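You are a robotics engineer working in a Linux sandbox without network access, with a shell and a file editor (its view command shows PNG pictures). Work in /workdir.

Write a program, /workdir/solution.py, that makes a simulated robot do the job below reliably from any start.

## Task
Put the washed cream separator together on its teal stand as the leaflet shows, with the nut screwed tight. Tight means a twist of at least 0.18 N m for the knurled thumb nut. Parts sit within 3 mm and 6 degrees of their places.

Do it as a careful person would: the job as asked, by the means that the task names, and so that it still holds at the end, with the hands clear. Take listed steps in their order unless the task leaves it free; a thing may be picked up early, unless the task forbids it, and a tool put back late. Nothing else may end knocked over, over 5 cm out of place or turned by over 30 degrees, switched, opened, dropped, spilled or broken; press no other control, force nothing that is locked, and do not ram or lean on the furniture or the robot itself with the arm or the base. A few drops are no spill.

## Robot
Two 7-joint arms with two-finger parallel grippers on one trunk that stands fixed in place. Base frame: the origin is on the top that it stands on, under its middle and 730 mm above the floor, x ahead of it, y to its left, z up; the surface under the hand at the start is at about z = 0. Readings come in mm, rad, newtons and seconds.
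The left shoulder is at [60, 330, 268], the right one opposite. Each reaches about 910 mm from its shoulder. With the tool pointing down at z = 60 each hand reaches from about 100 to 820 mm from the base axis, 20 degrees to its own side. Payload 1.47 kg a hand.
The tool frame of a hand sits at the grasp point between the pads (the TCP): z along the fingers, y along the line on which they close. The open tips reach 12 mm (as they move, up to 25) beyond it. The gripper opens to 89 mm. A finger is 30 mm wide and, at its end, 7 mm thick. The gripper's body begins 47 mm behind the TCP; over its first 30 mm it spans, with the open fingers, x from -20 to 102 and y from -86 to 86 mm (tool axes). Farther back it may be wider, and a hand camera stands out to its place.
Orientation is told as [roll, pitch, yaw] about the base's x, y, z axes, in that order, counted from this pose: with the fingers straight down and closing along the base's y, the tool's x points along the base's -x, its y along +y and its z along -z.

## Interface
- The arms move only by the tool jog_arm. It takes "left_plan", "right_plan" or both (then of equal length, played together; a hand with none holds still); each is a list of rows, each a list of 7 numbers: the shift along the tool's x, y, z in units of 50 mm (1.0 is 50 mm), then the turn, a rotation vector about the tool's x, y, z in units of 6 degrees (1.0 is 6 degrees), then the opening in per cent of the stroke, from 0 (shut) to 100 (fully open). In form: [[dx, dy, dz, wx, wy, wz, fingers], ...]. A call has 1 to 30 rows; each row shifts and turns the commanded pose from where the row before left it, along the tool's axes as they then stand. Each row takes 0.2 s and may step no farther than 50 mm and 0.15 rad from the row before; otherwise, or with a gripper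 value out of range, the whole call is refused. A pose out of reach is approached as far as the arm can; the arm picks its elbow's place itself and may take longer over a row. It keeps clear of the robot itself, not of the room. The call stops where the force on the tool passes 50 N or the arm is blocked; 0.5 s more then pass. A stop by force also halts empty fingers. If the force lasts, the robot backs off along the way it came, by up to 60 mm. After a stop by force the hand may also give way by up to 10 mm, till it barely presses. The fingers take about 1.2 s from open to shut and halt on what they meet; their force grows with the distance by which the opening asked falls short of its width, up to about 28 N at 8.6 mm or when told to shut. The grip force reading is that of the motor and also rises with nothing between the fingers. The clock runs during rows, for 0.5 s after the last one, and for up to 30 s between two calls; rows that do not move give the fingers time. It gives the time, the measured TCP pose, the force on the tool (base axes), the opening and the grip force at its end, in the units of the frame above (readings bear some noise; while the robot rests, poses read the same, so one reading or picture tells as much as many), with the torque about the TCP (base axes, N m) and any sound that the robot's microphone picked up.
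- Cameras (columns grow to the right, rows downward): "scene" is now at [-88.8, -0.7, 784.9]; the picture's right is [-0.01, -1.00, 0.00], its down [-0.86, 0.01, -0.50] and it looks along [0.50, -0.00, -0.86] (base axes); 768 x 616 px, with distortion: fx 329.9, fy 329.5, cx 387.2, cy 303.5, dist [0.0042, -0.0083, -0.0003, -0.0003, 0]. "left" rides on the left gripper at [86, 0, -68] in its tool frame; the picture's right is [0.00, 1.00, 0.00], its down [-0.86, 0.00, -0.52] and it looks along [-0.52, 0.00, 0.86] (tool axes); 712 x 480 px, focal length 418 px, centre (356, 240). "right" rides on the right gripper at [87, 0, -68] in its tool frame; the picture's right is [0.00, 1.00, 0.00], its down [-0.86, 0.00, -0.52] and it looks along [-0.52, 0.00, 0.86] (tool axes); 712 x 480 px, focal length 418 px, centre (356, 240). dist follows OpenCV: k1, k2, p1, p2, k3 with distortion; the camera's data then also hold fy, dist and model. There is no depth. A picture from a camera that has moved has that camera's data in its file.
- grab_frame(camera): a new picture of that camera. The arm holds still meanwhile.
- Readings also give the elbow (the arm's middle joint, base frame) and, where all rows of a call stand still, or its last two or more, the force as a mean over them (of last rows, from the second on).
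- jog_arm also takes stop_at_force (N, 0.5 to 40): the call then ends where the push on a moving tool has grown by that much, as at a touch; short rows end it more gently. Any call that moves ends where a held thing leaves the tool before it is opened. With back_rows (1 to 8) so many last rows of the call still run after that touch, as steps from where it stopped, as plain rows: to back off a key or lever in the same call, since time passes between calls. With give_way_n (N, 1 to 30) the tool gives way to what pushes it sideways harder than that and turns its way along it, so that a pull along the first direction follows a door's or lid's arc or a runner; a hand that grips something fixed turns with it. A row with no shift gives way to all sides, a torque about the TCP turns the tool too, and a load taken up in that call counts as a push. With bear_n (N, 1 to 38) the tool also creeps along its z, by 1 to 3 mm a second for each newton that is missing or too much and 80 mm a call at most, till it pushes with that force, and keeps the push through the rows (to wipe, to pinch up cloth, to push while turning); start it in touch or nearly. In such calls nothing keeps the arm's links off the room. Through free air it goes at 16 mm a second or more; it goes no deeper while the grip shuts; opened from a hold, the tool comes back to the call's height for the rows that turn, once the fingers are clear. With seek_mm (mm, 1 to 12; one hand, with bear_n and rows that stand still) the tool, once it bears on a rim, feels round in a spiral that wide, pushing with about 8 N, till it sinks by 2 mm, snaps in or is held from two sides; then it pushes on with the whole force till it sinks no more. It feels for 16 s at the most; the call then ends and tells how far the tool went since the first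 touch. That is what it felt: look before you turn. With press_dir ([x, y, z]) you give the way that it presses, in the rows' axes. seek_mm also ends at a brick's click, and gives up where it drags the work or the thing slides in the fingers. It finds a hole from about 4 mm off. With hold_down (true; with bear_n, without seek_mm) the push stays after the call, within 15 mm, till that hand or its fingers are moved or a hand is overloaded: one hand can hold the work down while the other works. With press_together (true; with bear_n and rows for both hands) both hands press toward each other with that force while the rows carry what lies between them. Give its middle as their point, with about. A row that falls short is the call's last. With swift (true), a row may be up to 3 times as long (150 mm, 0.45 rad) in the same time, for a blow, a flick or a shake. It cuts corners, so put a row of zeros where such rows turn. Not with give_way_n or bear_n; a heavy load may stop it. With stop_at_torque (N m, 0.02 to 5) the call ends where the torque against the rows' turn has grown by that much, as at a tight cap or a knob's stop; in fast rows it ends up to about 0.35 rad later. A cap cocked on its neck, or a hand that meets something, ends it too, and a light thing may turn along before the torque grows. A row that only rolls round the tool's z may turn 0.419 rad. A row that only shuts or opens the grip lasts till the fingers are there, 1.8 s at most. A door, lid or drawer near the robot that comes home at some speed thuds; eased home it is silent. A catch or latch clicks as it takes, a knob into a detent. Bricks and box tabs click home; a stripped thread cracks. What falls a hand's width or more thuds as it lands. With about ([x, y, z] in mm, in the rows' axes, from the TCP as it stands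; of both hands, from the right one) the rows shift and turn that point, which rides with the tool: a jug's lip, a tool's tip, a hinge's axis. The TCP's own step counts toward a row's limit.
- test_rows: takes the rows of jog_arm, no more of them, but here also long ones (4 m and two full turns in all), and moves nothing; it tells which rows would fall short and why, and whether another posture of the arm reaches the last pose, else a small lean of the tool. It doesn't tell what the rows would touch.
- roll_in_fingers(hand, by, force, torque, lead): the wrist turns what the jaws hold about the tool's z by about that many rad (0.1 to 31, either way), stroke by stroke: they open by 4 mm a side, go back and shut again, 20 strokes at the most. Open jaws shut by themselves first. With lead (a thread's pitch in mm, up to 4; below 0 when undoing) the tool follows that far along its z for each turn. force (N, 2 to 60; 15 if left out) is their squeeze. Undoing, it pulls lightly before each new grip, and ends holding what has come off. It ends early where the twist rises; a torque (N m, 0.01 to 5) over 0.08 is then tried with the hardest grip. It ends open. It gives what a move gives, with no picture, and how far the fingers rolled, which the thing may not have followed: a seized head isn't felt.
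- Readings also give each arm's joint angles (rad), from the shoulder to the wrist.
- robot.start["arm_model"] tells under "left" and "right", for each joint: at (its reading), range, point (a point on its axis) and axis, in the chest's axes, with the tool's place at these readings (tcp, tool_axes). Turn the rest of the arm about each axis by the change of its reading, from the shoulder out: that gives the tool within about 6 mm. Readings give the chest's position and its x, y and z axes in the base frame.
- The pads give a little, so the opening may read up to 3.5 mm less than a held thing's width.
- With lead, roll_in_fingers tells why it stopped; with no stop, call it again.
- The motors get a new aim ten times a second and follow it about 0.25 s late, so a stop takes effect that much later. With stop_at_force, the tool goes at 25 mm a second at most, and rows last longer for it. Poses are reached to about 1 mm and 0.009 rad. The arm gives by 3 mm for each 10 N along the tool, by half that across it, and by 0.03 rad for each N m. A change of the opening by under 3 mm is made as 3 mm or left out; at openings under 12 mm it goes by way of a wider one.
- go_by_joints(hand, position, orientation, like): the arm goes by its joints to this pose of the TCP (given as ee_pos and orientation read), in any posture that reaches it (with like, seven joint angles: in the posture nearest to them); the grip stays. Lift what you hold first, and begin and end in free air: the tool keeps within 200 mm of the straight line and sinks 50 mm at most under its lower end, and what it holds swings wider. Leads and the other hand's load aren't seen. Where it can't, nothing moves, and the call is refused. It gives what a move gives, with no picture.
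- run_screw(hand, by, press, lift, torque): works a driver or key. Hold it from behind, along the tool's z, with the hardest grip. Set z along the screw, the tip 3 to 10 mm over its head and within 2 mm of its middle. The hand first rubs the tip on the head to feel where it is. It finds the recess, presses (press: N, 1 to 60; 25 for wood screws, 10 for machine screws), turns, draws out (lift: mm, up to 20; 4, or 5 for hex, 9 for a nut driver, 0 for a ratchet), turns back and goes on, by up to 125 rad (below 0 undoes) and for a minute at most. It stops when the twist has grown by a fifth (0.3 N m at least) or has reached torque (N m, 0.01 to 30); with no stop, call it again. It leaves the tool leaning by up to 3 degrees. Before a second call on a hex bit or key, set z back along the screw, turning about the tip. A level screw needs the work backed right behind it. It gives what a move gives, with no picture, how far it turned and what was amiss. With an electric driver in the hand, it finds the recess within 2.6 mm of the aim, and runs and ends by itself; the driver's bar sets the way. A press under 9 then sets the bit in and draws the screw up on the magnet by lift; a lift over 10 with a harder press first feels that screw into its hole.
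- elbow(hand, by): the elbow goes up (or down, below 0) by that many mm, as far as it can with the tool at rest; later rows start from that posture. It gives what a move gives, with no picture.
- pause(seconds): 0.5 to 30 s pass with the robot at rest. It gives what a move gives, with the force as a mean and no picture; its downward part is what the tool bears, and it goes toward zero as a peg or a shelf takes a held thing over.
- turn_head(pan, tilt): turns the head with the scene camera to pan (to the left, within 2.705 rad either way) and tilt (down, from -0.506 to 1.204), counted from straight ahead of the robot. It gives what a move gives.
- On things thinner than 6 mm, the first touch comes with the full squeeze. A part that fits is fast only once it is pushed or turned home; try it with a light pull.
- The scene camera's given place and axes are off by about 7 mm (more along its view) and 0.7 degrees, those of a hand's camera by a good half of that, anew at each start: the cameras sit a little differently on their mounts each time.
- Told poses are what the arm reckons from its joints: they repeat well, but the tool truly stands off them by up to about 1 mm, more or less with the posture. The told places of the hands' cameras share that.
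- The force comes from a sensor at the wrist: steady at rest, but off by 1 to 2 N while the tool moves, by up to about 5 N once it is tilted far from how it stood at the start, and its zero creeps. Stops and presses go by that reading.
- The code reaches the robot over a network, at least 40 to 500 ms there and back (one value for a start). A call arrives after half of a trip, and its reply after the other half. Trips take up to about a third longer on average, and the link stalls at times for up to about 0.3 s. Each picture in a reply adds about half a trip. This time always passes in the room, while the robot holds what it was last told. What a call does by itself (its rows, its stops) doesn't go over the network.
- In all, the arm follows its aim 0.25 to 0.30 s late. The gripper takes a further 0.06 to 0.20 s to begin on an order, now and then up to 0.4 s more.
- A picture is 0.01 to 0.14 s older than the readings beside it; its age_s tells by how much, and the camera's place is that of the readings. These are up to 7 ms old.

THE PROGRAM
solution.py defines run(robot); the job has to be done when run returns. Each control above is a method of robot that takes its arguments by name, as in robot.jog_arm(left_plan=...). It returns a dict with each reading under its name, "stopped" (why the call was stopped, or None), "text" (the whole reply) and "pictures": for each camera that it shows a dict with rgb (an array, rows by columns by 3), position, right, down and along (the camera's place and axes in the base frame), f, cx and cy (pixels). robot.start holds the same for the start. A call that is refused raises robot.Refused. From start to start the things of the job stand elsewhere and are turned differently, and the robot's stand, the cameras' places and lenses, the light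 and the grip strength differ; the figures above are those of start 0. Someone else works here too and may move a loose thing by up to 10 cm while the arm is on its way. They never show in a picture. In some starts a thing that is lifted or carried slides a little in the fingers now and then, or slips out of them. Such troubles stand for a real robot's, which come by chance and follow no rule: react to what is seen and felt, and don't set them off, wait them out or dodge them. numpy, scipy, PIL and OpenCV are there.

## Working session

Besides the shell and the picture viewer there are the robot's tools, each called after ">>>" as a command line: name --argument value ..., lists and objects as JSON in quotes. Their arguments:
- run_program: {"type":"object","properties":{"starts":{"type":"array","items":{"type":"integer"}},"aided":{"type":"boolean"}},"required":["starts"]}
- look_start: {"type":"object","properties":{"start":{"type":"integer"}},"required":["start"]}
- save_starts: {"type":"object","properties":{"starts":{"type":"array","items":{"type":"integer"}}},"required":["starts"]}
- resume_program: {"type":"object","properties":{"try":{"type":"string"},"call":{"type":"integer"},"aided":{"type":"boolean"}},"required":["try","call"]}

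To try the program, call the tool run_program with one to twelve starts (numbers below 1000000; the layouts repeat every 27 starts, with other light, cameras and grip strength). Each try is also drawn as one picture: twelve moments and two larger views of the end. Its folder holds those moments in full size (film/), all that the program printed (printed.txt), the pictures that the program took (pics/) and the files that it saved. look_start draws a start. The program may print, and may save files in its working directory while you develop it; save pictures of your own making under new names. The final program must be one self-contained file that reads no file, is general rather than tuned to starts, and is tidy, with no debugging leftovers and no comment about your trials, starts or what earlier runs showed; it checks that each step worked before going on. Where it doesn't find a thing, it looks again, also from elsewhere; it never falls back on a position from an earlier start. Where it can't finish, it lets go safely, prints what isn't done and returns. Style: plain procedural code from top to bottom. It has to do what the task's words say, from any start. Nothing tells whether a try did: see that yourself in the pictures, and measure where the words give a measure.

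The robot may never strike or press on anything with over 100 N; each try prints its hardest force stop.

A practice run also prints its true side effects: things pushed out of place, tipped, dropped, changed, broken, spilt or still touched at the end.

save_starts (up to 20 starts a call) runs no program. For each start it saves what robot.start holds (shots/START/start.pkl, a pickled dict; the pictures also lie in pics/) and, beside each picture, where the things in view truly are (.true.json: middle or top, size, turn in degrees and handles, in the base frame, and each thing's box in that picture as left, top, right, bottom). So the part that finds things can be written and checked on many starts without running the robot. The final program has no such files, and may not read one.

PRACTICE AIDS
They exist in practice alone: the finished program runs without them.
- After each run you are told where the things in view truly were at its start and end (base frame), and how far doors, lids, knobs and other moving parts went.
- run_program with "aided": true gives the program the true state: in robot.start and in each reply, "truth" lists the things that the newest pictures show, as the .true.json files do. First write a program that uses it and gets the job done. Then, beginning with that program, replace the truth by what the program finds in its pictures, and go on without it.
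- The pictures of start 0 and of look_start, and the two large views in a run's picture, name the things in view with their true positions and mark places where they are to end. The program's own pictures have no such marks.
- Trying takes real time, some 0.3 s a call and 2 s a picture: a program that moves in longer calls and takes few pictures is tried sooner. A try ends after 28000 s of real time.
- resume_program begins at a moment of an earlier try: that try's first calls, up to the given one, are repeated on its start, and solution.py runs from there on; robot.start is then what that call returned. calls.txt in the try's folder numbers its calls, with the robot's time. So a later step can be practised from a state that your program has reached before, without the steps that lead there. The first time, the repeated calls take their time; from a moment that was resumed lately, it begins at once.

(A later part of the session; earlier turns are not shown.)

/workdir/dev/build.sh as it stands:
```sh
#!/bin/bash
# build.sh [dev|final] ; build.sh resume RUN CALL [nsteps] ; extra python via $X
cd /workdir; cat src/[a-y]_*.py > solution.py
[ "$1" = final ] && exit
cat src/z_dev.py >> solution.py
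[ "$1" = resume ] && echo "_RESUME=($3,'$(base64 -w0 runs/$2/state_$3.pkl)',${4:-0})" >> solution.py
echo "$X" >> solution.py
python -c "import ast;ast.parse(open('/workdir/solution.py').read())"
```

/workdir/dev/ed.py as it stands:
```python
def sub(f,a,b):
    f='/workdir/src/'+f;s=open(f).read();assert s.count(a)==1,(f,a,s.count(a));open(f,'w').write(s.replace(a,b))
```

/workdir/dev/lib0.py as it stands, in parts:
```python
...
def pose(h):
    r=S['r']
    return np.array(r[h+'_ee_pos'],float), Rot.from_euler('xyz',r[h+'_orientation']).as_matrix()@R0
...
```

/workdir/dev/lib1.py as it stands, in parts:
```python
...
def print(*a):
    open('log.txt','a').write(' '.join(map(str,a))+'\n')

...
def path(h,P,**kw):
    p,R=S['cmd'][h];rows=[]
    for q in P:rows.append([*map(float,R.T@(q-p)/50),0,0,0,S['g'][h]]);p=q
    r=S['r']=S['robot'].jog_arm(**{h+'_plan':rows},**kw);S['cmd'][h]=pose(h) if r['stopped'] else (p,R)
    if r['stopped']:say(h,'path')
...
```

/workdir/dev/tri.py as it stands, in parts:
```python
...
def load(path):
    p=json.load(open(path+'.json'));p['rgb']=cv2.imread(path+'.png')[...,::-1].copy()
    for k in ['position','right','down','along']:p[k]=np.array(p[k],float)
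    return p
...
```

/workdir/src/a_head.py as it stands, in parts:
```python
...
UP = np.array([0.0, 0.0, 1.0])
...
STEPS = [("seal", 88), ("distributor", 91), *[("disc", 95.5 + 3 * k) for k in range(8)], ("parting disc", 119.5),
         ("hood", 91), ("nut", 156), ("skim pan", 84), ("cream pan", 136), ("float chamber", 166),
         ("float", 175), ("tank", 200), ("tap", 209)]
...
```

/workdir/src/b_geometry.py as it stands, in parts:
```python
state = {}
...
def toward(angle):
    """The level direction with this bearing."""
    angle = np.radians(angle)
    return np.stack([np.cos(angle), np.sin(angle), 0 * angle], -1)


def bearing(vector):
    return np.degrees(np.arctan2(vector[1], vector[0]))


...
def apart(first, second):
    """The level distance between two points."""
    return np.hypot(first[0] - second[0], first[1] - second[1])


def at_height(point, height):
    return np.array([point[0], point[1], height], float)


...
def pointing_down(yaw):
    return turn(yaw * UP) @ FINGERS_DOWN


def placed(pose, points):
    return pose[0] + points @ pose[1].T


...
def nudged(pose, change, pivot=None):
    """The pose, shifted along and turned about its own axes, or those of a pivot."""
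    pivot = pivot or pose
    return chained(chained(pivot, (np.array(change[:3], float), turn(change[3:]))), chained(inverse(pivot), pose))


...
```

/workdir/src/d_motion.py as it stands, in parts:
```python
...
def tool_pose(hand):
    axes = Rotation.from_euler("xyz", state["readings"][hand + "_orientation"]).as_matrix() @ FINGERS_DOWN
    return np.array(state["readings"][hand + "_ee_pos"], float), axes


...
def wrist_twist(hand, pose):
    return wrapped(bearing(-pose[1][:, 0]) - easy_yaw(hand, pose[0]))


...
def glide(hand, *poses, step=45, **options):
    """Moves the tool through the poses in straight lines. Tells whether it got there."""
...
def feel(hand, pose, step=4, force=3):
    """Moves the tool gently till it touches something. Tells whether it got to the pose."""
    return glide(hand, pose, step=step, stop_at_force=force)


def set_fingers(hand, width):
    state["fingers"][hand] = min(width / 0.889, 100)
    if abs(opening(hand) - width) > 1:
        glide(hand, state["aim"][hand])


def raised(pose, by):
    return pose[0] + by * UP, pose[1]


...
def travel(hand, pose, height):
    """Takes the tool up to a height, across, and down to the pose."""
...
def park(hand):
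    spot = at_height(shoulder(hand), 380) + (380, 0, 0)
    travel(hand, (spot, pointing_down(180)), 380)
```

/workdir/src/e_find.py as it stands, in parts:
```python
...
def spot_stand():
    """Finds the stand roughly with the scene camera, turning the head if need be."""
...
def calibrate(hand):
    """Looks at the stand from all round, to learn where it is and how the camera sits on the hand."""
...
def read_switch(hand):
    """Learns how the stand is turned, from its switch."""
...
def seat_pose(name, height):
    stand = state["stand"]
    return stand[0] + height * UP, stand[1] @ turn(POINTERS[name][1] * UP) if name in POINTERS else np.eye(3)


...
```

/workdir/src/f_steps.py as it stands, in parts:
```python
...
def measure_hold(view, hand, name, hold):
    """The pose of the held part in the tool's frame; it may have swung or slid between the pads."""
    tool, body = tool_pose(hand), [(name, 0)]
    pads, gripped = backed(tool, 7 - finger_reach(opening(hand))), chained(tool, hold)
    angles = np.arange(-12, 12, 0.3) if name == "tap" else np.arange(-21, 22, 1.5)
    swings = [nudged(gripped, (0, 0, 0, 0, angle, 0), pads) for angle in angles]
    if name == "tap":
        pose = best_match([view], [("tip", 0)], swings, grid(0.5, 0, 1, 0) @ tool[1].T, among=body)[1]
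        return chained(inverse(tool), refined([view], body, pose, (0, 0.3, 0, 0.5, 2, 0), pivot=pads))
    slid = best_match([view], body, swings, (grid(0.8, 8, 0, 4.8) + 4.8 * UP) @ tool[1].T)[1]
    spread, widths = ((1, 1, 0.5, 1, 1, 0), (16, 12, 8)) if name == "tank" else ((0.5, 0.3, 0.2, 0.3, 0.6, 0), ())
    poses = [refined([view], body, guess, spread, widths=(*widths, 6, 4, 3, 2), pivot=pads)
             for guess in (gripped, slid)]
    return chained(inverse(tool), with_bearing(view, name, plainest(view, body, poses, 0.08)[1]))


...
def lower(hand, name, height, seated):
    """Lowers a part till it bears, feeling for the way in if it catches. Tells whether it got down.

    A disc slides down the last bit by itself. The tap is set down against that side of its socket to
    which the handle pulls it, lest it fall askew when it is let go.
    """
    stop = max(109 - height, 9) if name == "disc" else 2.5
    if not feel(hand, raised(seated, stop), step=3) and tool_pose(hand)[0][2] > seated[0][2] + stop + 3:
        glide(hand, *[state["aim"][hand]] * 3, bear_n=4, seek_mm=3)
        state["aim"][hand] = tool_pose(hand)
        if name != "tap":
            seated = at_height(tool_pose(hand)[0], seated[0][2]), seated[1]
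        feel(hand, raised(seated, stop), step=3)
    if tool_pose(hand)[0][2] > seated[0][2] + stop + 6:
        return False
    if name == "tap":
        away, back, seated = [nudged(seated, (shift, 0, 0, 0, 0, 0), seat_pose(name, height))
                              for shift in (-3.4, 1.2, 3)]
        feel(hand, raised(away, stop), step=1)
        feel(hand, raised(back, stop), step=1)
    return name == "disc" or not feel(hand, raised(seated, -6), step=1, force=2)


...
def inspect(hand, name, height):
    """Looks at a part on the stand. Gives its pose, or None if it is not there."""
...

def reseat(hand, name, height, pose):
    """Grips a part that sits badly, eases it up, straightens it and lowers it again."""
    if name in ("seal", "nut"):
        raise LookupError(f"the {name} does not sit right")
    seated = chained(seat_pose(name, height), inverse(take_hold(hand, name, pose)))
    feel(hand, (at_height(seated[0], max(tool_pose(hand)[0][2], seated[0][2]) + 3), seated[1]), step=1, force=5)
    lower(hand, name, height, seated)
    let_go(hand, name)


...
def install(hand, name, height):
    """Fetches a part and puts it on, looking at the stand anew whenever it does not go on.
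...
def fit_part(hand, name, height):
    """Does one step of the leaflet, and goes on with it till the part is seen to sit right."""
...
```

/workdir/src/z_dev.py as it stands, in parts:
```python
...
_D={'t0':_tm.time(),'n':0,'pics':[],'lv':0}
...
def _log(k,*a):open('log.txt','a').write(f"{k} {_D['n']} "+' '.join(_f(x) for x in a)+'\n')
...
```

```bash
cd /workdir; W=900 python dev/sum.py 046 '!|END|tap'; cat dev/tapstat.py
```

```text
>> 046_start2003
  382 float chamber 166: v0.79 !391[put_back] v4 v0.65 h<-0.4 47.7 50.0 t0.1 0.72 t228.1 I<0.6 1.1 0.0 t0.0 y0.0> 0.82 T[432,-61,198] z[178,218] t0 y135
  441 tank 200: v0.66 h<0.0 -64.9 93.0 t3.5 0.45 !nostand t302.1 I<0.0 0.1 0.0 t0.0 y0.0> 0.58 T[431,-61,96] z[12,179] t0 y135
  462 tap 209: v0.70 h<13.2 -0.2 106.8 t0.9 0.77 t328.0 I<1.9 0.9 0.1 t6.7 y-0.4> 0.73 T[431,-61,96] z[12,179] t0 y135 t327.7 !496[reseat] I<1.3 0.3 0.0 t2.4 y0.4> 0.71 T[431,-61,96] z[12,179] t0 y135
  502 END left 0 clock 1042.30 wall 2166 cpu 121:
>> 046_start72
  61 distributor 91: v0.76 h<-4.9 0.1 49.8 t9.1 0.77 t167.7 !76[jog_ <456.4 -100.6 152.5 t9.5 y-170.1> bear_n seek_mm the right tool went since the first touch: [-1.5, -0.7, ] t152.9 I<-0.0 -0.6 0.0 t0.0 y0.0> 0.77 T[459,-100,126] z[103,149] t0 y137
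  386 float chamber 166: v0.84 t77.4 !395[put_back] v4 v0.91 h<-0.7 48.0 49.9 t0.1 0.72 t227.8 I<0.2 0.5 0.0 t0.0 y0.0> 0.87 T[460,-99,198] z[178,218] t0 y135
  466 tap 209: v0.73 h<9.3 1.0 106.8 t1.4 0.62 t330.4 I<2.0 -0.5 0.1 t6.6 y0.1> 0.76 T[460,-99,96] z[12,179] t0 y136 t328.2 !500[reseat] I<0.3 0.7 0.1 t6.1 y-0.5> 0.74 T[460,-99,96] z[12,179] t0 y136 t327.9 !515[reseat] I<1.6 1.5 0.0 t2.4 y-1.8> 0.68 T[460,-99,96] z[12,179] t0 y136 t328.1 !530[reseat] I<0.5 0.5 0.1 t6.7 y0.2> 0.69 T[460,-99,96] z[12,179] t0 y136 t327.8 !545[reseat] I<1.3 -0.2 0.0 t2.1 y0.1> 0.72 T[460,-99,96] z[12,179] t0 y136
  551 END left 0 clock 1102.00 wall 3011 cpu 151:
>> 046_start81
  363 cream pan 136: v0.76 !372[put_back] v5 v0.82 h<-0.7 -47.7 47.8 t0.3 0.51 t196.4 I<1.1 -0.7 0.0 t0.0 y0.0> 0.67 T[405,-37,166] z[148,184] t0 y117
  464 tap 209: v0.64 h<12.1 0.6 107.5 t0.2 0.71 t328.6 I<3.4 -1.2 0.0 t1.5 y0.6> 0.71 T[419,-65,96] z[12,179] t0 y137 t328.1 !498[reseat] I<0.6 -0.3 0.1 t6.7 y-0.6> 0.77 T[419,-65,96] z[12,179] t0 y137 t326.7 !513[reseat] I<1.2 -0.9 0.0 t1.5 y1.0> 0.75 T[419,-65,96] z[12,179] t0 y137
  519 END left 0 clock 1234.30 wall 2575 cpu 151:
>> 046_start82
  424 tank 200: v0.68 h<0.7 -65.5 92.5 t3.2 0.56 !nostand t300.4 I<-0.2 -0.2 0.0 t0.0 y0.0> 0.62 T[424,-71,96] z[12,179] t0 y135
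  445 tap 209: v0.71 h<12.5 -0.2 107.0 t0.3 0.63 t331.5 I<0.1 1.9 0.1 t7.4 y-1.3> 0.73 T[424,-71,96] z[12,179] t0 y135 t327.4 !479[reseat] I<-0.1 0.3 0.2 t7.8 y-0.4> 0.71 T[424,-71,96] z[12,179] t0 y135 t327.7 !494[reseat] I<0.2 0.4 0.1 t7.4 y-0.6> 0.71 T[424,-71,96] z[12,179] t0 y135 t328.0 !509[reseat] I<-0.1 -0.2 0.1 t7.1 y-0.8> 0.71 T[424,-71,96] z[12,179] t0 y135 t327.5 !524[reseat] I<-0.2 0.6 0.1 t7.4 y-1.2> 0.70 T[424,-71,96] z[12,179] t0 y135 t327.6 !539[reseat] I<0.5 0.8 0.1 t7.6 y-0.6> 0.70 T[424,-71,96] z[12,179] t0 y135 t327.8 !554[reseat] I<-0.3 0.2 0.1 t7.5 y-1.5> 0.77 T[424,-71,96] z[12,179] t0 y135 !559[put_back]
  562 END left 1 clock 1197.20 wall 2740 cpu 101:
>> 046_start83
  440 tap 209: v0.75 h<13.7 1.0 106.5 t1.2 0.65 t327.8 I<0.7 0.7 0.1 t6.2 y2.1> 0.67 T[440,-87,96] z[12,179] t0 y132 t327.5 !474[reseat] I<-0.1 0.4 0.1 t6.5 y2.2> 0.68 T[440,-87,96] z[12,179] t0 y132 t327.5 !489[reseat] I<0.3 0.6 0.1 t7.1 y1.6> 0.69 T[440,-87,96] z[12,179] t0 y132 t327.5 !504[reseat] I<1.6 0.4 0.0 t1.8 y-1.0> 0.65 T[440,-87,96] z[12,179] t0 y132
  510 END left 0 clock 1050.90 wall 2348 cpu 99:
>> 046_start84
  82 disc 95.50: v0.76 h<-0.1 -0.2 13.3 t0.7 0.75 t150.4 !97[jog_ <448.3 -82.0 132.2 t1.2 y-160.4> bear_n seek_mm the right tool went since the first touch: [-5.1, -1.6, -] I<-1.7 -0.3 0.0 t0.0 y0.0> 0.74 T[452,-80,115] z[108,122] t0 y134
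  265 hood 91: v0.71 h<-13.0 -0.4 75.4 t13.0 0.74 t189.2 !280[jog_ <448.6 -81.8 179.3 t13.3 y179.7> bear_n seek_mm the right tool went since the first touch: [-0.8, -0.8, 0] t179.3 I<0.9 -0.5 0.0 t0.0 y0.0> 0.70 T[454,-81,136] z[103,168] t0 y136
  444 tap 209: v0.67 h<13.4 -0.6 106.8 t1.2 0.65 t328.0 I<3.2 -0.2 0.0 t2.0 y-0.1> 0.71 T[452,-81,96] z[12,179] t0 y135 t327.6 !478[reseat] I<1.8 0.8 0.0 t0.4 y0.1> 0.67 T[452,-81,96] z[12,179] t0 y135 t327.7 !493[reseat] I<1.7 -0.7 0.0 t1.8 y0.7> 0.68 T[452,-81,96] z[12,179] t0 y135 t327.7 !508[reseat] I<1.8 0.2 0.0 t1.6 y0.5> 0.69 T[452,-81,96] z[12,179] t0 y135 t327.8 !523[reseat] I<1.4 -0.3 0.0 t1.7 y0.4> 0.68 T[452,-81,96] z[12,179] t0 y135
  529 END left 0 clock 1089.60 wall 2805 cpu 98:
>> 046_start85
  101 disc 98.50: v0.88 h<0.2 -0.6 14.7 t15.8 0.42 t149.6 !116[jog_ <428.8 -63.5 133.2 t15.7 y-170.1> bear_n seek_mm the right tool went since the first touch: [0.0, -0.8, -] I<-0.9 0.7 0.0 t0.0 y0.0> 0.69 T[431,-62,118] z[111,125] t0 y140
  264 hood 91: v0.66 !273[jog_ <760.3 -313.9 277.8 t9.8 y-179.8> heard: thud stopped in row 4 (right hand): the held thing left the tool] !277[put_back] v2 v5 v2 I!None 0.10 T[773,-235,41] z[0,82] t116 y-176 !304[put_back]
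  307 END left 8 clock 594.20 wall 992 cpu 173:
>> 046_start87
  397 float 175: v0.78 !406[put_back] v3 v0.78 h<0.1 0.0 26.2 t0.3 0.66 t213.2 I<-0.5 -0.5 0.0 t0.0 y0.0> 0.77 T[456,-94,96] z[12,179] t0 y134
  456 tap 209: v0.70 h<13.9 -0.7 107.2 t1.1 0.72 t328.4 I<-0.4 0.9 0.1 t6.5 y-0.4> 0.79 T[456,-94,96] z[12,179] t0 y134 t327.9 !490[reseat] I<2.1 -0.6 0.0 t1.5 y1.0> 0.72 T[456,-94,96] z[12,179] t0 y134 t328.2 !505[reseat] I<2.2 -0.5 0.0 t1.6 y0.2> 0.75 T[456,-94,96] z[12,179] t0 y134 t327.9 !520[reseat] I<0.9 0.7 0.0 t3.7 y-0.0> 0.72 T[456,-94,96] z[12,179] t0 y134
  526 END left 0 clock 1114.70 wall 2460 cpu 112:
>> 046_start88
  263 hood 91: v0.59 h<-5.1 0.1 76.1 t4.7 0.74 t190.9 !278[jog_ <423.5 -71.2 178.9 t4.8 y179.8> bear_n seek_mm the right tool went since the first touch: [-0.7, -0.9, -1] t179.4 t179.0 I<1.0 -0.4 0.0 t0.0 y0.0> 0.72 T[425,-72,136] z[103,168] t0 y135
  442 tap 209: v0.71 h<13.0 0.2 106.8 t0.4 0.72 t327.7 I<2.5 0.9 0.0 t0.5 y-0.6> 0.69 T[424,-71,96] z[12,179] t0 y133 t328.4 !476[reseat] I<1.3 0.6 0.0 t0.4 y-0.4> 0.70 T[424,-71,96] z[12,179] t0 y133
  482 END left 0 clock 1025.10 wall 2444 cpu 95:
>> 046_start89
  65 distributor 91: v0.70 h<-0.1 -0.0 50.1 t1.1 0.62 t172.9 !80[jog_ <418.2 -60.3 152.9 t1.1 y-160.3> bear_n seek_mm the right tool went since the first touch: [0.2, 0.7, -0.] t153.0 I<0.3 0.8 0.0 t0.0 y0.0> 0.69 T[419,-60,126] z[103,149] t0 y133
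  290 nut 156: v0.70 !298[jog_ <555.2 27.6 71.7 t0.1 y-140.0> stopped in row 6 (right hand): the held thing left the tool] !300[put_back] v2 v0.68 h<-0.2 -0.0 28.1 t0.2 0.67 t206.3 t204.8 t200.8 t197.1 t194.3 I<-0.1 0.2 0.0 t0.0 y0.0> 0.65 T[419,-61,96] z[12,179] t0 y133 calibrate [0.63, -3.04, -3.33, -0.82, 0.17, 0.44] <419.6 -61.2 12.0 t0.0 y0.0> read_switch <419.6 -61.2 12.0 t0.0 y133.5>
  443 tank 200: v0.68 h<1.1 -66.4 95.7 t2.8 0.58 !nostand t302.4 I<0.7 0.2 0.0 t0.0 y0.0> 0.62 T[419,-61,96] z[12,179] t0 y133
  464 tap 209: v0.76 h<13.3 -0.5 106.9 t0.5 0.76 t328.1 I<0.3 -0.0 0.1 t6.9 y-0.4> 0.78 T[419,-61,96] z[12,179] t0 y133 t328.0 !498[reseat] I<0.9 -0.6 0.1 t6.5 y-0.4> 0.80 T[419,-61,96] z[12,179] t0 y133 t327.8 !513[reseat] I<0.0 -0.1 0.1 t6.7 y-1.6> 0.78 T[419,-61,96] z[12,179] t0 y133 t327.7 !528[reseat] I<1.5 -0.2 0.0 t2.5 y-0.8> 0.72 T[419,-61,96] z[12,179] t0 y133
  534 END left 0 clock 1089.80 wall 2572 cpu 125:
import sys,glob,re,numpy as np
for d in sorted(sum([glob.glob(f'/workdir/runs/{x}*') for x in sys.argv[1].split(',')],[])):
    L=open(d+'/log.txt').read().split('\n');i0=[i for i,l in enumerate(L) if l.startswith('#') and ' tap ' in l]
    if not i0 and len(L)<100:continue
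    L=L[i0[0] if i0 else 0:];print(d[-11:]);M=[]
    for l in L:
        m=re.match(r'([mt!]) \d+ \w+ <(\S+) (\S+) (\S+) t(\S+) y(\S+)> w (\S+) (\S+) F \[(\S+), (\S+), (\S+)\]',l)
        if m:M.append([m[1]]+[float(x) for x in m.groups()[1:]])
        if 'inspect' in l and M:
            k=max(i for i,r in enumerate(M) if r[7]>20);a=np.radians(M[k][5]);u=np.array([np.cos(a),np.sin(a)]);v=np.array([-u[1],u[0]])
            o=np.array(M[k][1:3]);F0=np.array(M[k+1][8:11]);s=''
            for r in M[k-4:k+2]:
                F=np.array(r[8:11])-F0;s+=f"|{(r[1:3]-o)@u:.1f},{(r[1:3]-o)@v:.1f},{r[3]-327:.1f}"+(f" F{F[:2]@u:.1f},{F[:2]@v:.1f},{F[2]:.1f}" if r is not M[k+1] else '')
            w=l.split();print(' ',w[6],s.replace('0.','.'));M=[]
```

```bash
cd /workdir; cp -r src dev/src_bak3; cat > /tmp/e.py <<'E'
import sys; sys.path.insert(0,'dev')
from ed import sub
sub('f_steps.py','''    A disc slides down the last bit by itself. The tap is set down against that side of its socket to
    which the handle pulls it, lest it fall askew when it is let go.
''','''    A disc slides down the last bit by itself.
''')
sub('f_steps.py','''        if name != "tap":
            seated = at_height(tool_pose(hand)[0], seated[0][2]), seated[1]
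''','''        seated = at_height(tool_pose(hand)[0], seated[0][2]), seated[1]
''')
sub('f_steps.py','''    if name == "tap":
        away, back, seated = [nudged(seated, (shift, 0, 0, 0, 0, 0), seat_pose(name, height))
                              for shift in (-3.4, 1.2, 3)]
        feel(hand, raised(away, stop), step=1)
        feel(hand, raised(back, stop), step=1)
''','')
sub('f_steps.py','''def reseat(hand''','''def stand_tap_up(hand, pose, push=17):
    """Rights a tap that its handle has tipped in the wide socket.

    The fingertips lever it the other way, which slides its foot toward the handle, and then ease it back.
    """
    way = bearing(pose[1][:, 0])
    axes = min(pointing_down(way), pointing_down(way + 180), key=lambda axes: abs(wrist_twist(hand, (pose[0], axes))))
    clear, levered, upright = [(at_height(placed(pose, 17 * UP) + out * toward(way), pose[0][2] + 103), axes)
                               for out in (64, 57 - push, 53)]
    travel(hand, raised(clear, 30), clear[0][2] + 30)
    set_fingers(hand, 2)
    if feel(hand, clear):
        feel(hand, levered, step=1.2, force=2)
        glide(hand, upright, step=0.5)
    glide(hand, clear, raised(clear, 30), step=6)


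def reseat(hand''')
E
python /tmp/e.py
cat > dev/x_tap.py <<'E'
def _truth():
    T=_D['pics'][-1]['truth'];t=[x for x in T if 'stopper' in x['name']];k=[x for x in T if 'milk tank' in x['name']]
    return (f"t{t[0].get('tilt')} y{t[0]['yaw']:.0f} d{apart(t[0]['centre'],k[0]['centre']):.1f} tank{k[0]['centre'][:2]}" if t and k else '?')
def _trials():
    h,n,z='left','tap',209
    install(h,n,z)
    for i in range(6):
        p=inspect(h,n,z);_log('x','A',_truth())
        if not p:return
        stand_tap_up(h,p,[17,15,19,17,16,18][i]);p=inspect(h,n,z);_log('x','B',_truth(),'\n# 0 trial')
        if not p:return
        if i<5:reseat(h,n,z,p)
def assemble():
    if not _RESUME:
        state['steps']=[s for s in STEPS[13:] if s[0]!='float']+[('float',175)]
        park('left');park('right');spot_stand();calibrate('left');read_switch('left')
    while state['steps'][0][0]!='tap':
        fit_part('left',*state['steps'][0]);state['stack'].append(state['steps'].pop(0))
    _log('#','tap');_pk.dump({k:v for k,v in state.items() if k not in('robot','readings')},open(f"state_{_D['n']}.pkl",'wb'))
    try:_trials()
    except RuntimeError as e:print(e)
E
X="$(cat dev/x_tap.py)" dev/build.sh
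```

```text
(no output)
```

>>> run_program --starts '[82,83,84]' --aided true

```text
start 82: the program ran to its end; ended at 541 s after 260 calls; force stops 0; side effects: none; picture: runs/047_start82/film.png
truly, at the start (base frame, mm): separator stand middle [424.0, -71.0, 96.0], turned 135.0 degrees; rubber bowl seal middle [636.0, -70.0, 28.0], turned 135.0 degrees; milk distributor middle [699.0, -133.0, 35.0], turned 135.0 degrees; cone disc middle [761.0, -195.0, 36.0], turned 135.0 degrees; cone disc middle [823.0, -257.0, 36.0], turned 135.0 degrees; cone disc middle [562.0, -145.0, 36.0], turned 135.0 degrees; cone disc middle [624.0, -207.0, 36.0], turned 135.0 degrees; cone disc middle [687.0, -269.0, 36.0], turned 135.0 degrees; cone disc middle [488.0, -219.0, 36.0], turned 135.0 degrees; cone disc middle [550.0, -281.0, 36.0], turned 135.0 degrees; cone disc middle [612.0, -343.0, 36.0], turned 135.0 degrees; brass parting disc middle [675.0, -406.0, 44.0], turned 135.0 degrees; bowl hood middle [749.0, -331.0, 45.0], turned 135.0 degrees; skim milk pan middle [255.0, 21.0, 41.0], turned -45.0 degrees; cream pan middle [370.0, 118.0, 30.0], turned -25.0 degrees; float chamber middle [254.0, 311.0, 32.0], turned 135.0 degrees
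truly, at the end (base frame, mm): separator stand middle [424.0, -71.0, 96.0], turned 135.0 degrees; rubber bowl seal middle [636.0, -70.0, 28.0], turned 135.0 degrees; milk distributor middle [699.0, -133.0, 35.0], turned 135.0 degrees; cone disc middle [761.0, -195.0, 36.0], turned 135.0 degrees; cone disc middle [823.0, -257.0, 36.0], turned 135.0 degrees; cone disc middle [562.0, -145.0, 36.0], turned 135.0 degrees; cone disc middle [624.0, -207.0, 36.0], turned 135.0 degrees; cone disc middle [687.0, -269.0, 36.0], turned 135.0 degrees; cone disc middle [488.0, -219.0, 36.0], turned 135.0 degrees; cone disc middle [550.0, -281.0, 36.0], turned 135.0 degrees; cone disc middle [612.0, -343.0, 36.0], turned 135.0 degrees; brass parting disc middle [675.0, -406.0, 44.0], turned 135.0 degrees; bowl hood middle [749.0, -331.0, 45.0], turned 135.0 degrees; skim milk pan middle [454.0, -75.0, 125.0], turned -10.0 degrees; cream pan middle [414.0, -41.0, 166.0], turned 108.0 degrees; float chamber middle [424.0, -71.0, 198.0], turned 136.0 degrees
The separator is together and the nut is tight.

start 83: the program ran to its end; ended at 516 s after 260 calls; force stops 0; side effects: none; picture: runs/047_start83/film.png
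truly, at the start (base frame, mm): separator stand middle [440.0, -87.0, 96.0], turned 132.0 degrees; rubber bowl seal middle [652.0, -96.0, 28.0], turned 132.0 degrees; milk distributor middle [711.0, -161.0, 35.0], turned 132.0 degrees; cone disc middle [771.0, -226.0, 36.0], turned 132.0 degrees; cone disc middle [830.0, -291.0, 36.0], turned 132.0 degrees; cone disc middle [574.0, -167.0, 36.0], turned 132.0 degrees; cone disc middle [634.0, -232.0, 36.0], turned 132.0 degrees; cone disc middle [693.0, -297.0, 36.0], turned 132.0 degrees; cone disc middle [497.0, -238.0, 36.0], turned 132.0 degrees; cone disc middle [556.0, -303.0, 36.0], turned 132.0 degrees; cone disc middle [616.0, -368.0, 36.0], turned 132.0 degrees; brass parting disc middle [675.0, -433.0, 44.0], turned 132.0 degrees; bowl hood middle [753.0, -362.0, 45.0], turned 132.0 degrees; skim milk pan middle [275.0, 12.0, 41.0], turned -48.0 degrees; cream pan middle [395.0, 104.0, 30.0], turned -28.0 degrees; float chamber middle [287.0, 302.0, 32.0], turned 132.0 degrees
truly, at the end (base frame, mm): separator stand middle [440.0, -87.0, 96.0], turned 132.0 degrees; cone disc middle [771.0, -226.0, 36.0], turned 132.0 degrees; cone disc middle [830.0, -291.0, 36.0], turned 132.0 degrees; cone disc middle [574.0, -167.0, 36.0], turned 132.0 degrees; cone disc middle [634.0, -232.0, 36.0], turned 132.0 degrees; cone disc middle [693.0, -297.0, 36.0], turned 132.0 degrees; cone disc middle [497.0, -238.0, 36.0], turned 132.0 degrees; cone disc middle [556.0, -303.0, 36.0], turned 132.0 degrees; cone disc middle [616.0, -368.0, 36.0], turned 132.0 degrees; brass parting disc middle [675.0, -433.0, 44.0], turned 132.0 degrees; bowl hood middle [753.0, -362.0, 45.0], turned 132.0 degrees; skim milk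 pan middle [469.0, -94.0, 125.0], turned -14.0 degrees; cream pan middle [429.0, -59.0, 166.0], turned 112.0 degrees; float chamber middle [441.0, -87.0, 198.0], turned 133.0 degrees; milk float middle [515.0, 83.0, 20.0], turned 132.0 degrees; milk tank middle [441.0, -88.0, 253.0], turned 132.0 degrees
The separator is together and the nut is tight.

start 84: the program ran to its end; ended at 509 s after 261 calls; force stops 0; side effects: none; picture: runs/047_start84/film.png
truly, at the start (base frame, mm): separator stand middle [453.0, -80.0, 96.0], turned 135.0 degrees; rubber bowl seal middle [665.0, -82.0, 28.0], turned 135.0 degrees; milk distributor middle [727.0, -144.0, 35.0], turned 135.0 degrees; cone disc middle [789.0, -207.0, 36.0], turned 135.0 degrees; cone disc middle [851.0, -270.0, 36.0], turned 135.0 degrees; cone disc middle [591.0, -155.0, 36.0], turned 135.0 degrees; cone disc middle [652.0, -218.0, 36.0], turned 135.0 degrees; cone disc middle [714.0, -281.0, 36.0], turned 135.0 degrees; cone disc middle [516.0, -229.0, 36.0], turned 135.0 degrees; cone disc middle [578.0, -292.0, 36.0], turned 135.0 degrees; cone disc middle [639.0, -354.0, 36.0], turned 135.0 degrees; brass parting disc middle [701.0, -417.0, 44.0], turned 135.0 degrees; bowl hood middle [776.0, -343.0, 45.0], turned 135.0 degrees; skim milk pan middle [284.0, 13.0, 41.0], turned -45.0 degrees; cream pan middle [400.0, 109.0, 30.0], turned -25.0 degrees; float chamber middle [286.0, 303.0, 32.0], turned 135.0 degrees
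truly, at the end (base frame, mm): separator stand middle [453.0, -80.0, 96.0], turned 135.0 degrees; rubber bowl seal middle [665.0, -82.0, 28.0], turned 135.0 degrees; milk distributor middle [727.0, -144.0, 35.0], turned 135.0 degrees; cone disc middle [789.0, -207.0, 36.0], turned 135.0 degrees; cone disc middle [851.0, -270.0, 36.0], turned 135.0 degrees; cone disc middle [591.0, -155.0, 36.0], turned 135.0 degrees; cone disc middle [652.0, -218.0, 36.0], turned 135.0 degrees; cone disc middle [714.0, -281.0, 36.0], turned 135.0 degrees; cone disc middle [516.0, -229.0, 36.0], turned 135.0 degrees; cone disc middle [578.0, -292.0, 36.0], turned 135.0 degrees; cone disc middle [639.0, -354.0, 36.0], turned 135.0 degrees; brass parting disc middle [701.0, -417.0, 44.0], turned 135.0 degrees; bowl hood middle [776.0, -343.0, 45.0], turned 135.0 degrees; skim milk pan middle [482.0, -86.0, 125.0], turned -11.0 degrees; cream pan middle [440.0, -53.0, 166.0], turned 114.0 degrees; float chamber middle [454.0, -81.0, 198.0], turned 135.0 degrees
The separator is together and the nut is tight.
```

```bash
cd /workdir; W=400 python dev/sum.py 047 'trial|END|tap' | sed 's/ T\[[^A-Z]*//g'
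```

```text
>> 047_start82
  112 tap: v0.75 h<10.9 -0.0 106.7 t0.5 0.66 t327.4 I<-0.9 0.5 0.1 t7.4 y-0.4> 0.71A ? I<0.9 0.8 0.0 t2.0 y-0.7> 0.71B ?
  0 trial: t327.7 !152[reseat] I<-1.0 -0.0 0.1 t7.4 y-1.7> 0.77A ? I<0.4 0.1 0.0 t0.8 y-1.1> 0.75B ?
  0 trial: t327.7 !175[reseat] I<-0.9 -0.3 0.1 t7.5 y-1.1> 0.70A ? I<-1.4 0.2 0.0 t1.9 y-3.2> 0.68B ?
  0 trial: t327.7 !198[reseat] I<-1.4 0.2 0.1 t7.4 y-1.6> 0.73A ? I<-0.1 -0.2 0.0 t0.8 y-1.6> 0.65B ?
  0 trial: t328.3 !221[reseat] I<-2.3 -0.1 0.1 t7.5 y-0.3> 0.75A ? I<-0.9 -0.1 0.0 t1.8 y-1.3> 0.76B ?
  0 trial: t327.8 !244[reseat] I<-1.0 0.2 0.1 t7.5 y-1.0> 0.71A ? I<-0.5 0.1 0.0 t0.3 y-2.3> 0.71B ?
  0 trial:
  260 END left 2 clock 540.50 wall 753 cpu 40:
>> 047_start83
  112 tap: v0.76 h<11.9 -0.1 107.0 t0.3 0.74 t327.9 I<-1.2 0.0 0.1 t5.6 y-1.2> 0.76A ? I<-0.2 0.5 0.0 t1.1 y-0.2> 0.80B ?
  0 trial: t327.5 !152[reseat] I<-0.7 0.4 0.1 t5.6 y-2.0> 0.75A ? I<0.2 0.3 0.0 t1.8 y-0.7> 0.76B ?
  0 trial: t327.8 !175[reseat] I<-0.1 -0.2 0.1 t6.3 y-2.2> 0.75A ? I<-1.1 0.0 0.0 t1.4 y-1.2> 0.73B ?
  0 trial: t327.4 !198[reseat] I<-0.8 0.1 0.0 t3.3 y0.7> 0.79A ? I<0.1 -0.0 0.0 t0.3 y0.1> 0.80B ?
  0 trial: t327.8 !221[reseat] I<-0.7 -0.0 0.0 t2.9 y1.3> 0.79A ? I<0.0 0.1 0.0 t0.1 y0.5> 0.76B ?
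  0 trial: t327.3 !244[reseat] I<0.1 0.2 0.0 t2.0 y1.1> 0.78A ? I<-1.3 -0.1 0.0 t1.4 y0.3> 0.78B ?
  0 trial:
  260 END left 2 clock 516.30 wall 718 cpu 40:
>> 047_start84
  112 tap: v0.74 h<11.5 0.5 106.9 t0.3 0.71 t327.3 I<-0.5 0.2 0.1 t6.6 y-0.4> 0.70A ? I<1.3 -0.3 0.0 t1.6 y0.1> 0.69B ?
  0 trial: t328.0 !152[reseat] I<-1.5 0.3 0.1 t6.1 y1.0> 0.71A ? I<-0.4 0.3 0.0 t2.1 y0.4> 0.68B ?
  0 trial: t328.0 !175[reseat] I<-0.7 0.2 0.0 t2.9 y1.1> 0.65A ? I<-1.8 -0.3 0.0 t1.5 y1.2> 0.68B ?
  0 trial: t328.3 !199[reseat] I<-0.5 -0.1 0.0 t1.5 y-0.3> 0.67A ? I<-0.3 -0.0 0.0 t1.5 y0.4> 0.69B ?
  0 trial: t328.0 !222[reseat] I<-0.3 -0.4 0.0 t1.9 y0.7> 0.66A ? I<-0.3 -0.5 0.0 t1.7 y0.0> 0.69B ?
  0 trial: t327.9 !245[reseat] I<-0.7 0.3 0.0 t1.8 y1.6> 0.66A ? I<-2.2 -0.9 0.0 t1.7 y0.4> 0.70B ?
  0 trial:
  261 END left 2 clock 509.20 wall 702 cpu 39:
```

```bash
cd /workdir; W=400 python dev/sum.py 047_start82 'pan|chamber|tank 2'; python - <<'E'
import pickle
P=pickle.load(open('/workdir/runs/047_start82/pics.pkl','rb'))
for p in P:
    t=[x for x in p['truth'] if 'cream pan' in x['name'] or 'skim' in x['name']]
    if p['n']>40:print(p['n'],p['name'],p['by'],[(x['yaw'],x['centre'][2]) for x in t])
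E
W=300 python dev/sum.py 046 'pan 84|pan 136' | sed 's/h<[^I]*//'
```

```text
>> 047_start82
  22 skim pan 84: v6 v0.72 h<0.5 -47.0 74.5 t0.2 0.57 t170.3 I<0.1 0.8 0.0 t0.0 y-0.5> 0.70 T[454,-75,125] z[96,154] t0 y-10
  49 cream pan 136: v0.74 h<-0.3 -47.8 47.6 t0.1 0.71 t195.7 I<-0.8 0.3 0.0 t0.0 y-0.5> 0.76 T[412,-44,166] z[148,184] t0 y115
  70 float chamber 166: v0.84 h<0.1 -47.0 51.1 t0.1 0.84 t228.8 I<-0.5 -0.1 0.0 t0.0 y0.0> 0.82 T[424,-70,198] z[178,218] t0 y136
  91 tank 200: v0.68 h<1.5 -65.9 91.1 t2.9 0.58 !nostand t299.8 I<-0.3 0.8 0.0 t0.0 y0.0> 0.63 T[424,-71,96] z[12,179] t0 y135
49 skim pan inspect [(-10.0, 125.0), (-25.0, 30.0)]
52 cream pan close_look [(-10.0, 125.0), (-25.0, 30.0)]
61 cream pan bring_over [(-10.0, 125.0), (117.0, 209.0)]
70 cream pan inspect [(-9.0, 125.0), (115.0, 166.0)]
73 float chamber close_look [(-9.0, 125.0), (115.0, 166.0)]
82 float chamber bring_over [(-9.0, 125.0), (115.0, 166.0)]
91 float chamber inspect [(-10.0, 125.0), (108.0, 166.0)]
94 tank close_look [(-10.0, 125.0), (108.0, 166.0)]
103 tank bring_over [(-10.0, 125.0), (108.0, 166.0)]
112 tank inspect [(-10.0, 125.0), (108.0, 166.0)]
115 tap close_look [(-10.0, 125.0), (108.0, 166.0)]
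124 tap bring_over [(-10.0, 125.0), (108.0, 166.0)]
132 tap inspect [(-10.0, 125.0), (108.0, 166.0)]
142 tap inspect [(-10.0, 125.0), (108.0, 166.0)]
155 tap inspect [(-10.0, 125.0), (108.0, 166.0)]
165 tap inspect [(-10.0, 125.0), (108.0, 166.0)]
178 tap inspect [(-10.0, 125.0), (108.0, 166.0)]
188 tap inspect [(-10.0, 125.0), (108.0, 166.0)]
201 tap inspect [(-10.0, 125.0), (108.0, 166.0)]
211 tap inspect [(-10.0, 125.0), (108.0, 166.0)]
224 tap inspect [(-10.0, 125.0), (108.0, 166.0)]
234 tap inspect [(-10.0, 125.0), (108.0, 166.0)]
247 tap inspect [(-10.0, 125.0), (108.0, 166.0)]
257 tap inspect [(-10.0, 125.0), (108.0, 166.0)]
>> 046_start2003
  334 skim pan 84: v6 v0.68 I<-0.3 -0.5 0.0 t0.0 y1.5> 0.72 T[461,-66,125] z[96,154] t0 y-9
  361 cream pan 136: v0.75 I<-0.3 -0.5 0.0 t0.0 y0.0> 0.76 T[419,-33,166] z[148,184] t0 y115
>> 046_start72
  338 skim pan 84: v6 v0.75 I<0.3 0.0 0.0 t0.0 y-1.0> 0.75 T[490,-105,125] z[96,154] t0 y-10
  365 cream pan 136: v0.79 I<-0.2 -0.4 0.0 t0.0 y-1.0> 0.77 T[447,-72,166] z[148,184] t0 y115
>> 046_start81
  336 skim pan 84: v6 v0.74 I<-0.2 0.1 0.0 t0.0 y-0.5> 0.75 T[448,-69,125] z[96,154] t0 y-9
  363 cream pan 136: v0.76 !372[put_back] v5 v0.82 I<1.1 -0.7 0.0 t0.0 y0.0> 0.67 T[405,-37,166] z[148,184] t0 y117
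>> 046_start82
  334 skim pan 84: v6 v0.70 I<0.7 -0.2 0.0 t0.0 y-0.5> 0.73 T[455,-76,125] z[96,154] t0 y-10
  361 cream pan 136: v0.76 I<-0.6 -0.3 0.0 t0.0 y-0.0> 0.77 T[412,-43,166] z[148,184] t0 y115
>> 046_start83
  329 skim pan 84: v6 v0.72 I<0.8 0.3 0.0 t0.0 y-0.5> 0.70 T[470,-94,125] z[96,154] t0 y-13
  356 cream pan 136: v0.74 I<-0.8 0.3 0.0 t0.0 y-0.5> 0.77 T[429,-60,166] z[148,184] t0 y113
>> 046_start84
  333 skim pan 84: v6 v0.75 I<0.2 -0.2 0.0 t0.0 y-0.5> 0.76 T[482,-87,125] z[96,154] t0 y-11
  360 cream pan 136: v0.74 I<-0.6 -0.1 0.0 t0.0 y-0.0> 0.71 T[439,-54,166] z[148,184] t0 y114
>> 046_start85
>> 046_start87
  328 skim pan 84: v6 v0.79 I<0.0 -0.3 0.0 t0.0 y-0.5> 0.77 T[485,-101,125] z[96,154] t0 y-12
  355 cream pan 136: v0.77 I<-1.1 -0.3 0.0 t0.0 y-0.0> 0.75 T[445,-67,166] z[148,184] t0 y113
>> 046_start88
  331 skim pan 84: v6 v0.76 I<-0.5 0.1 0.0 t0.0 y-0.5> 0.70 T[453,-78,125] z[96,154] t0 y-12
  358 cream pan 136: v0.76 I<-0.8 0.2 0.0 t0.0 y0.0> 0.74 T[413,-45,166] z[148,184] t0 y114
>> 046_start89
  353 skim pan 84: v6 v0.75 I<0.3 0.0 0.0 t0.0 y-0.0> 0.75 T[449,-67,125] z[96,154] t0 y-11
  380 cream pan 136: v0.76 I<-0.4 1.0 0.0 t0.0 y-0.5> 0.77 T[407,-34,166] z[148,184] t0 y113
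```

```bash
cd /workdir; awk '$2>=73 && $2<=91' runs/047_start82/log.txt | cut -c1-200; python - <<'E'
import pickle,glob
for d in sorted(glob.glob('/workdir/runs/04[167]*')+glob.glob('/workdir/runs/039*')):
    try:P=pickle.load(open(d+'/pics.pkl','rb'))
    except Exception as e:continue
    s=''
    for p in P:
        if p['by']=='inspect' and p['name'] in('skim pan','cream pan','float chamber','tank'):
            st=[x['yaw'] for x in p['truth'] if 'stand' in x['name']][0]
            s+=' | '+' '.join(f"{(x['yaw']-st+(145 if 'skim' in x['name'] else 20)+180)%360-180:.0f}" for x in p['truth'] if ('cream pan' in x['name'] or 'skim' in x['name']) and x['centre'][2]>100)
    print(d[-12:],s)
E
```

```text
= 73 chamber [254, 311, 32] z[12, 52] t0 y135 stand [424, -71, 96] z[12, 179] t0 y135
v 73 identify float:0.84@254,311,12
* 73 close_look <254.2 311.2 12.0 t0.0 y0.0>
m 74 jog_ <261.9 347.0 162.7 t0.1 y-100.0> w 17.90 0.10 F [0.0, 0.5, 0.5]
m 75 jog_ <301.5 302.3 122.6 t0.1 y-100.1> w 17.90 0.10 F [-0.2, 0.6, 0.7]
m 76 jog_ <301.1 302.3 62.9 t0.1 y-100.1> w 17.90 0.10 F [-0.2, 0.6, 1.0]
m 77 jog_ <301.1 302.4 62.9 t0.1 y-100.1> w 5.30 26.90 F [-0.1, 0.8, 1.1]
* 77 take_hold <0.5 -47.7 50.8 t0.1 y-100.1>
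m 78 jog_ <301.7 302.6 94.7 t0.2 y-100.1> w 5.30 27.20 F [-0.1, 0.5, -0.2]
m 79 jog_ <300.3 303.2 259.5 t0.0 y-100.0> w 5.30 27.20 F [-0.3, 1.0, -0.3]
m 80 go_b <471.1 -79.6 259.8 t0.1 y-100.2> w 5.30 27.20 F [-0.1, 0.5, -0.4]
m 81 jog_ <470.8 -79.5 247.1 t0.0 y-100.2> w 5.30 26.90 F [0.1, 0.4, -0.3]
= 82 chamber [424, -71, 216] z[196, 236] t0 y136 stand [424, -71, 96] z[12, 179] t0 y135
* 82 measure_hold <0.1 -47.0 51.1 t0.1 y-100.1> 0.84
s 82 update_stand True <424.2 -70.4 12.0 t0.0 y135.3> 0.45
m 83 jog_ <470.5 -78.7 243.1 t0.1 y-100.2> w 5.30 27.00 F [-0.3, 0.2, 0.1]
* 83 bring_over <470.6 -78.8 229.0 t0.1 y-100.1>
m 84 jog_ <470.6 -78.6 231.2 t0.0 y-100.2> w 5.30 27.10 F [-0.1, 0.5, 0.0]
t 85 jog_ <470.7 -78.7 228.8 t0.0 y-100.2> w 5.30 27.30 F [0.0, 0.5, 0.8] stopped in row 6 (left hand): TOUCH
m 86 jog_ <470.7 -78.7 228.7 t0.0 y-100.2> w 14.70 0.00 F [0.0, 0.3, 0.5]
m 87 jog_ <470.6 -78.3 253.9 t0.1 y-100.2> w 14.70 0.10 F [0.1, 0.6, 0.3]
m 88 jog_ <470.2 -79.0 262.4 t0.0 y-100.2> w 14.70 0.00 F [-0.4, 0.8, 0.5]
m 89 go_b <434.2 -26.4 263.3 t0.2 y-102.8> w 14.70 0.00 F [0.2, 0.0, 0.7]
m 90 jog_ <434.3 -26.7 263.3 t0.1 y-102.8> w 88.80 0.00 F [0.0, 0.2, 0.6]
= 91 chamber [424, -70, 198] z[178, 218] t0 y136 stand [424, -71, 96] z[12, 179] t0 y135
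s 91 update_stand True <424.2 -70.4 12.0 t0.0 y135.3> 0.16
* 91 inspect <-0.5 -0.1 0.0 t0.0 y0.0> 0.82
d 91 fit_part
# 91 tank 200 clock 187.20 wall 236 cpu 35
/039_start14  | -1 | -1 -1 | -1 -1 | -1 -1
/039_start16  | -2 | -2 -1 | -2 -1 | -2 -1
/039_start17  | 0 | 0 0 | 0 0 | 0 0
/039_start18  | -1 | -1 -1 | -1 -1 | -1 -1
/041_start19  | -1 | -1 0 | -1 0 | -1 0
/041_start21  | 0 | 0 -1 | 0 -1 | 0 -1
/041_start22  | -1 | -1 0 | -1 0 | -1 0
/041_start23  | 1 | 1 -1 | 1 -1 | 1 -1
/041_start24  | -1 | -1 0 | -1 0 | -1 0
/041_start25  | 0 | 0 0 | 0 0 | 0 0
/041_start45 
/041_start53  | 0 | 0 0 | 0 -3 | 0 -3
46_start2003  | 1 | 1 0 | 1 0 | 1 0
/046_start72  | -1 | -1 -1 | -1 -1 | -1 -1
/046_start81  | -1 | -1 0 | -1 0 | -1 0
/046_start82  | 0 | 0 0 | 0 0 | 0 0
/046_start83  | 0 | 0 1 | -1 -3 | -1 -3
/046_start84  | -1 | -1 -1 | -1 -1 | -1 -1
/046_start85 
/046_start87  | -1 | -1 -1 | -1 -1 | -1 -1
/046_start88  | 0 | 0 1 | 0 1 | 0 1
/046_start89  | 1 | 1 0 | 1 0 | 1 0
/047_start82  | 0 | 1 0 | 0 -7 | 0 -7
/047_start83  | -1 | -1 0 | -1 0 | -1 0
/047_start84  | -1 | -1 -1 | -1 -1 | -1 -1
```

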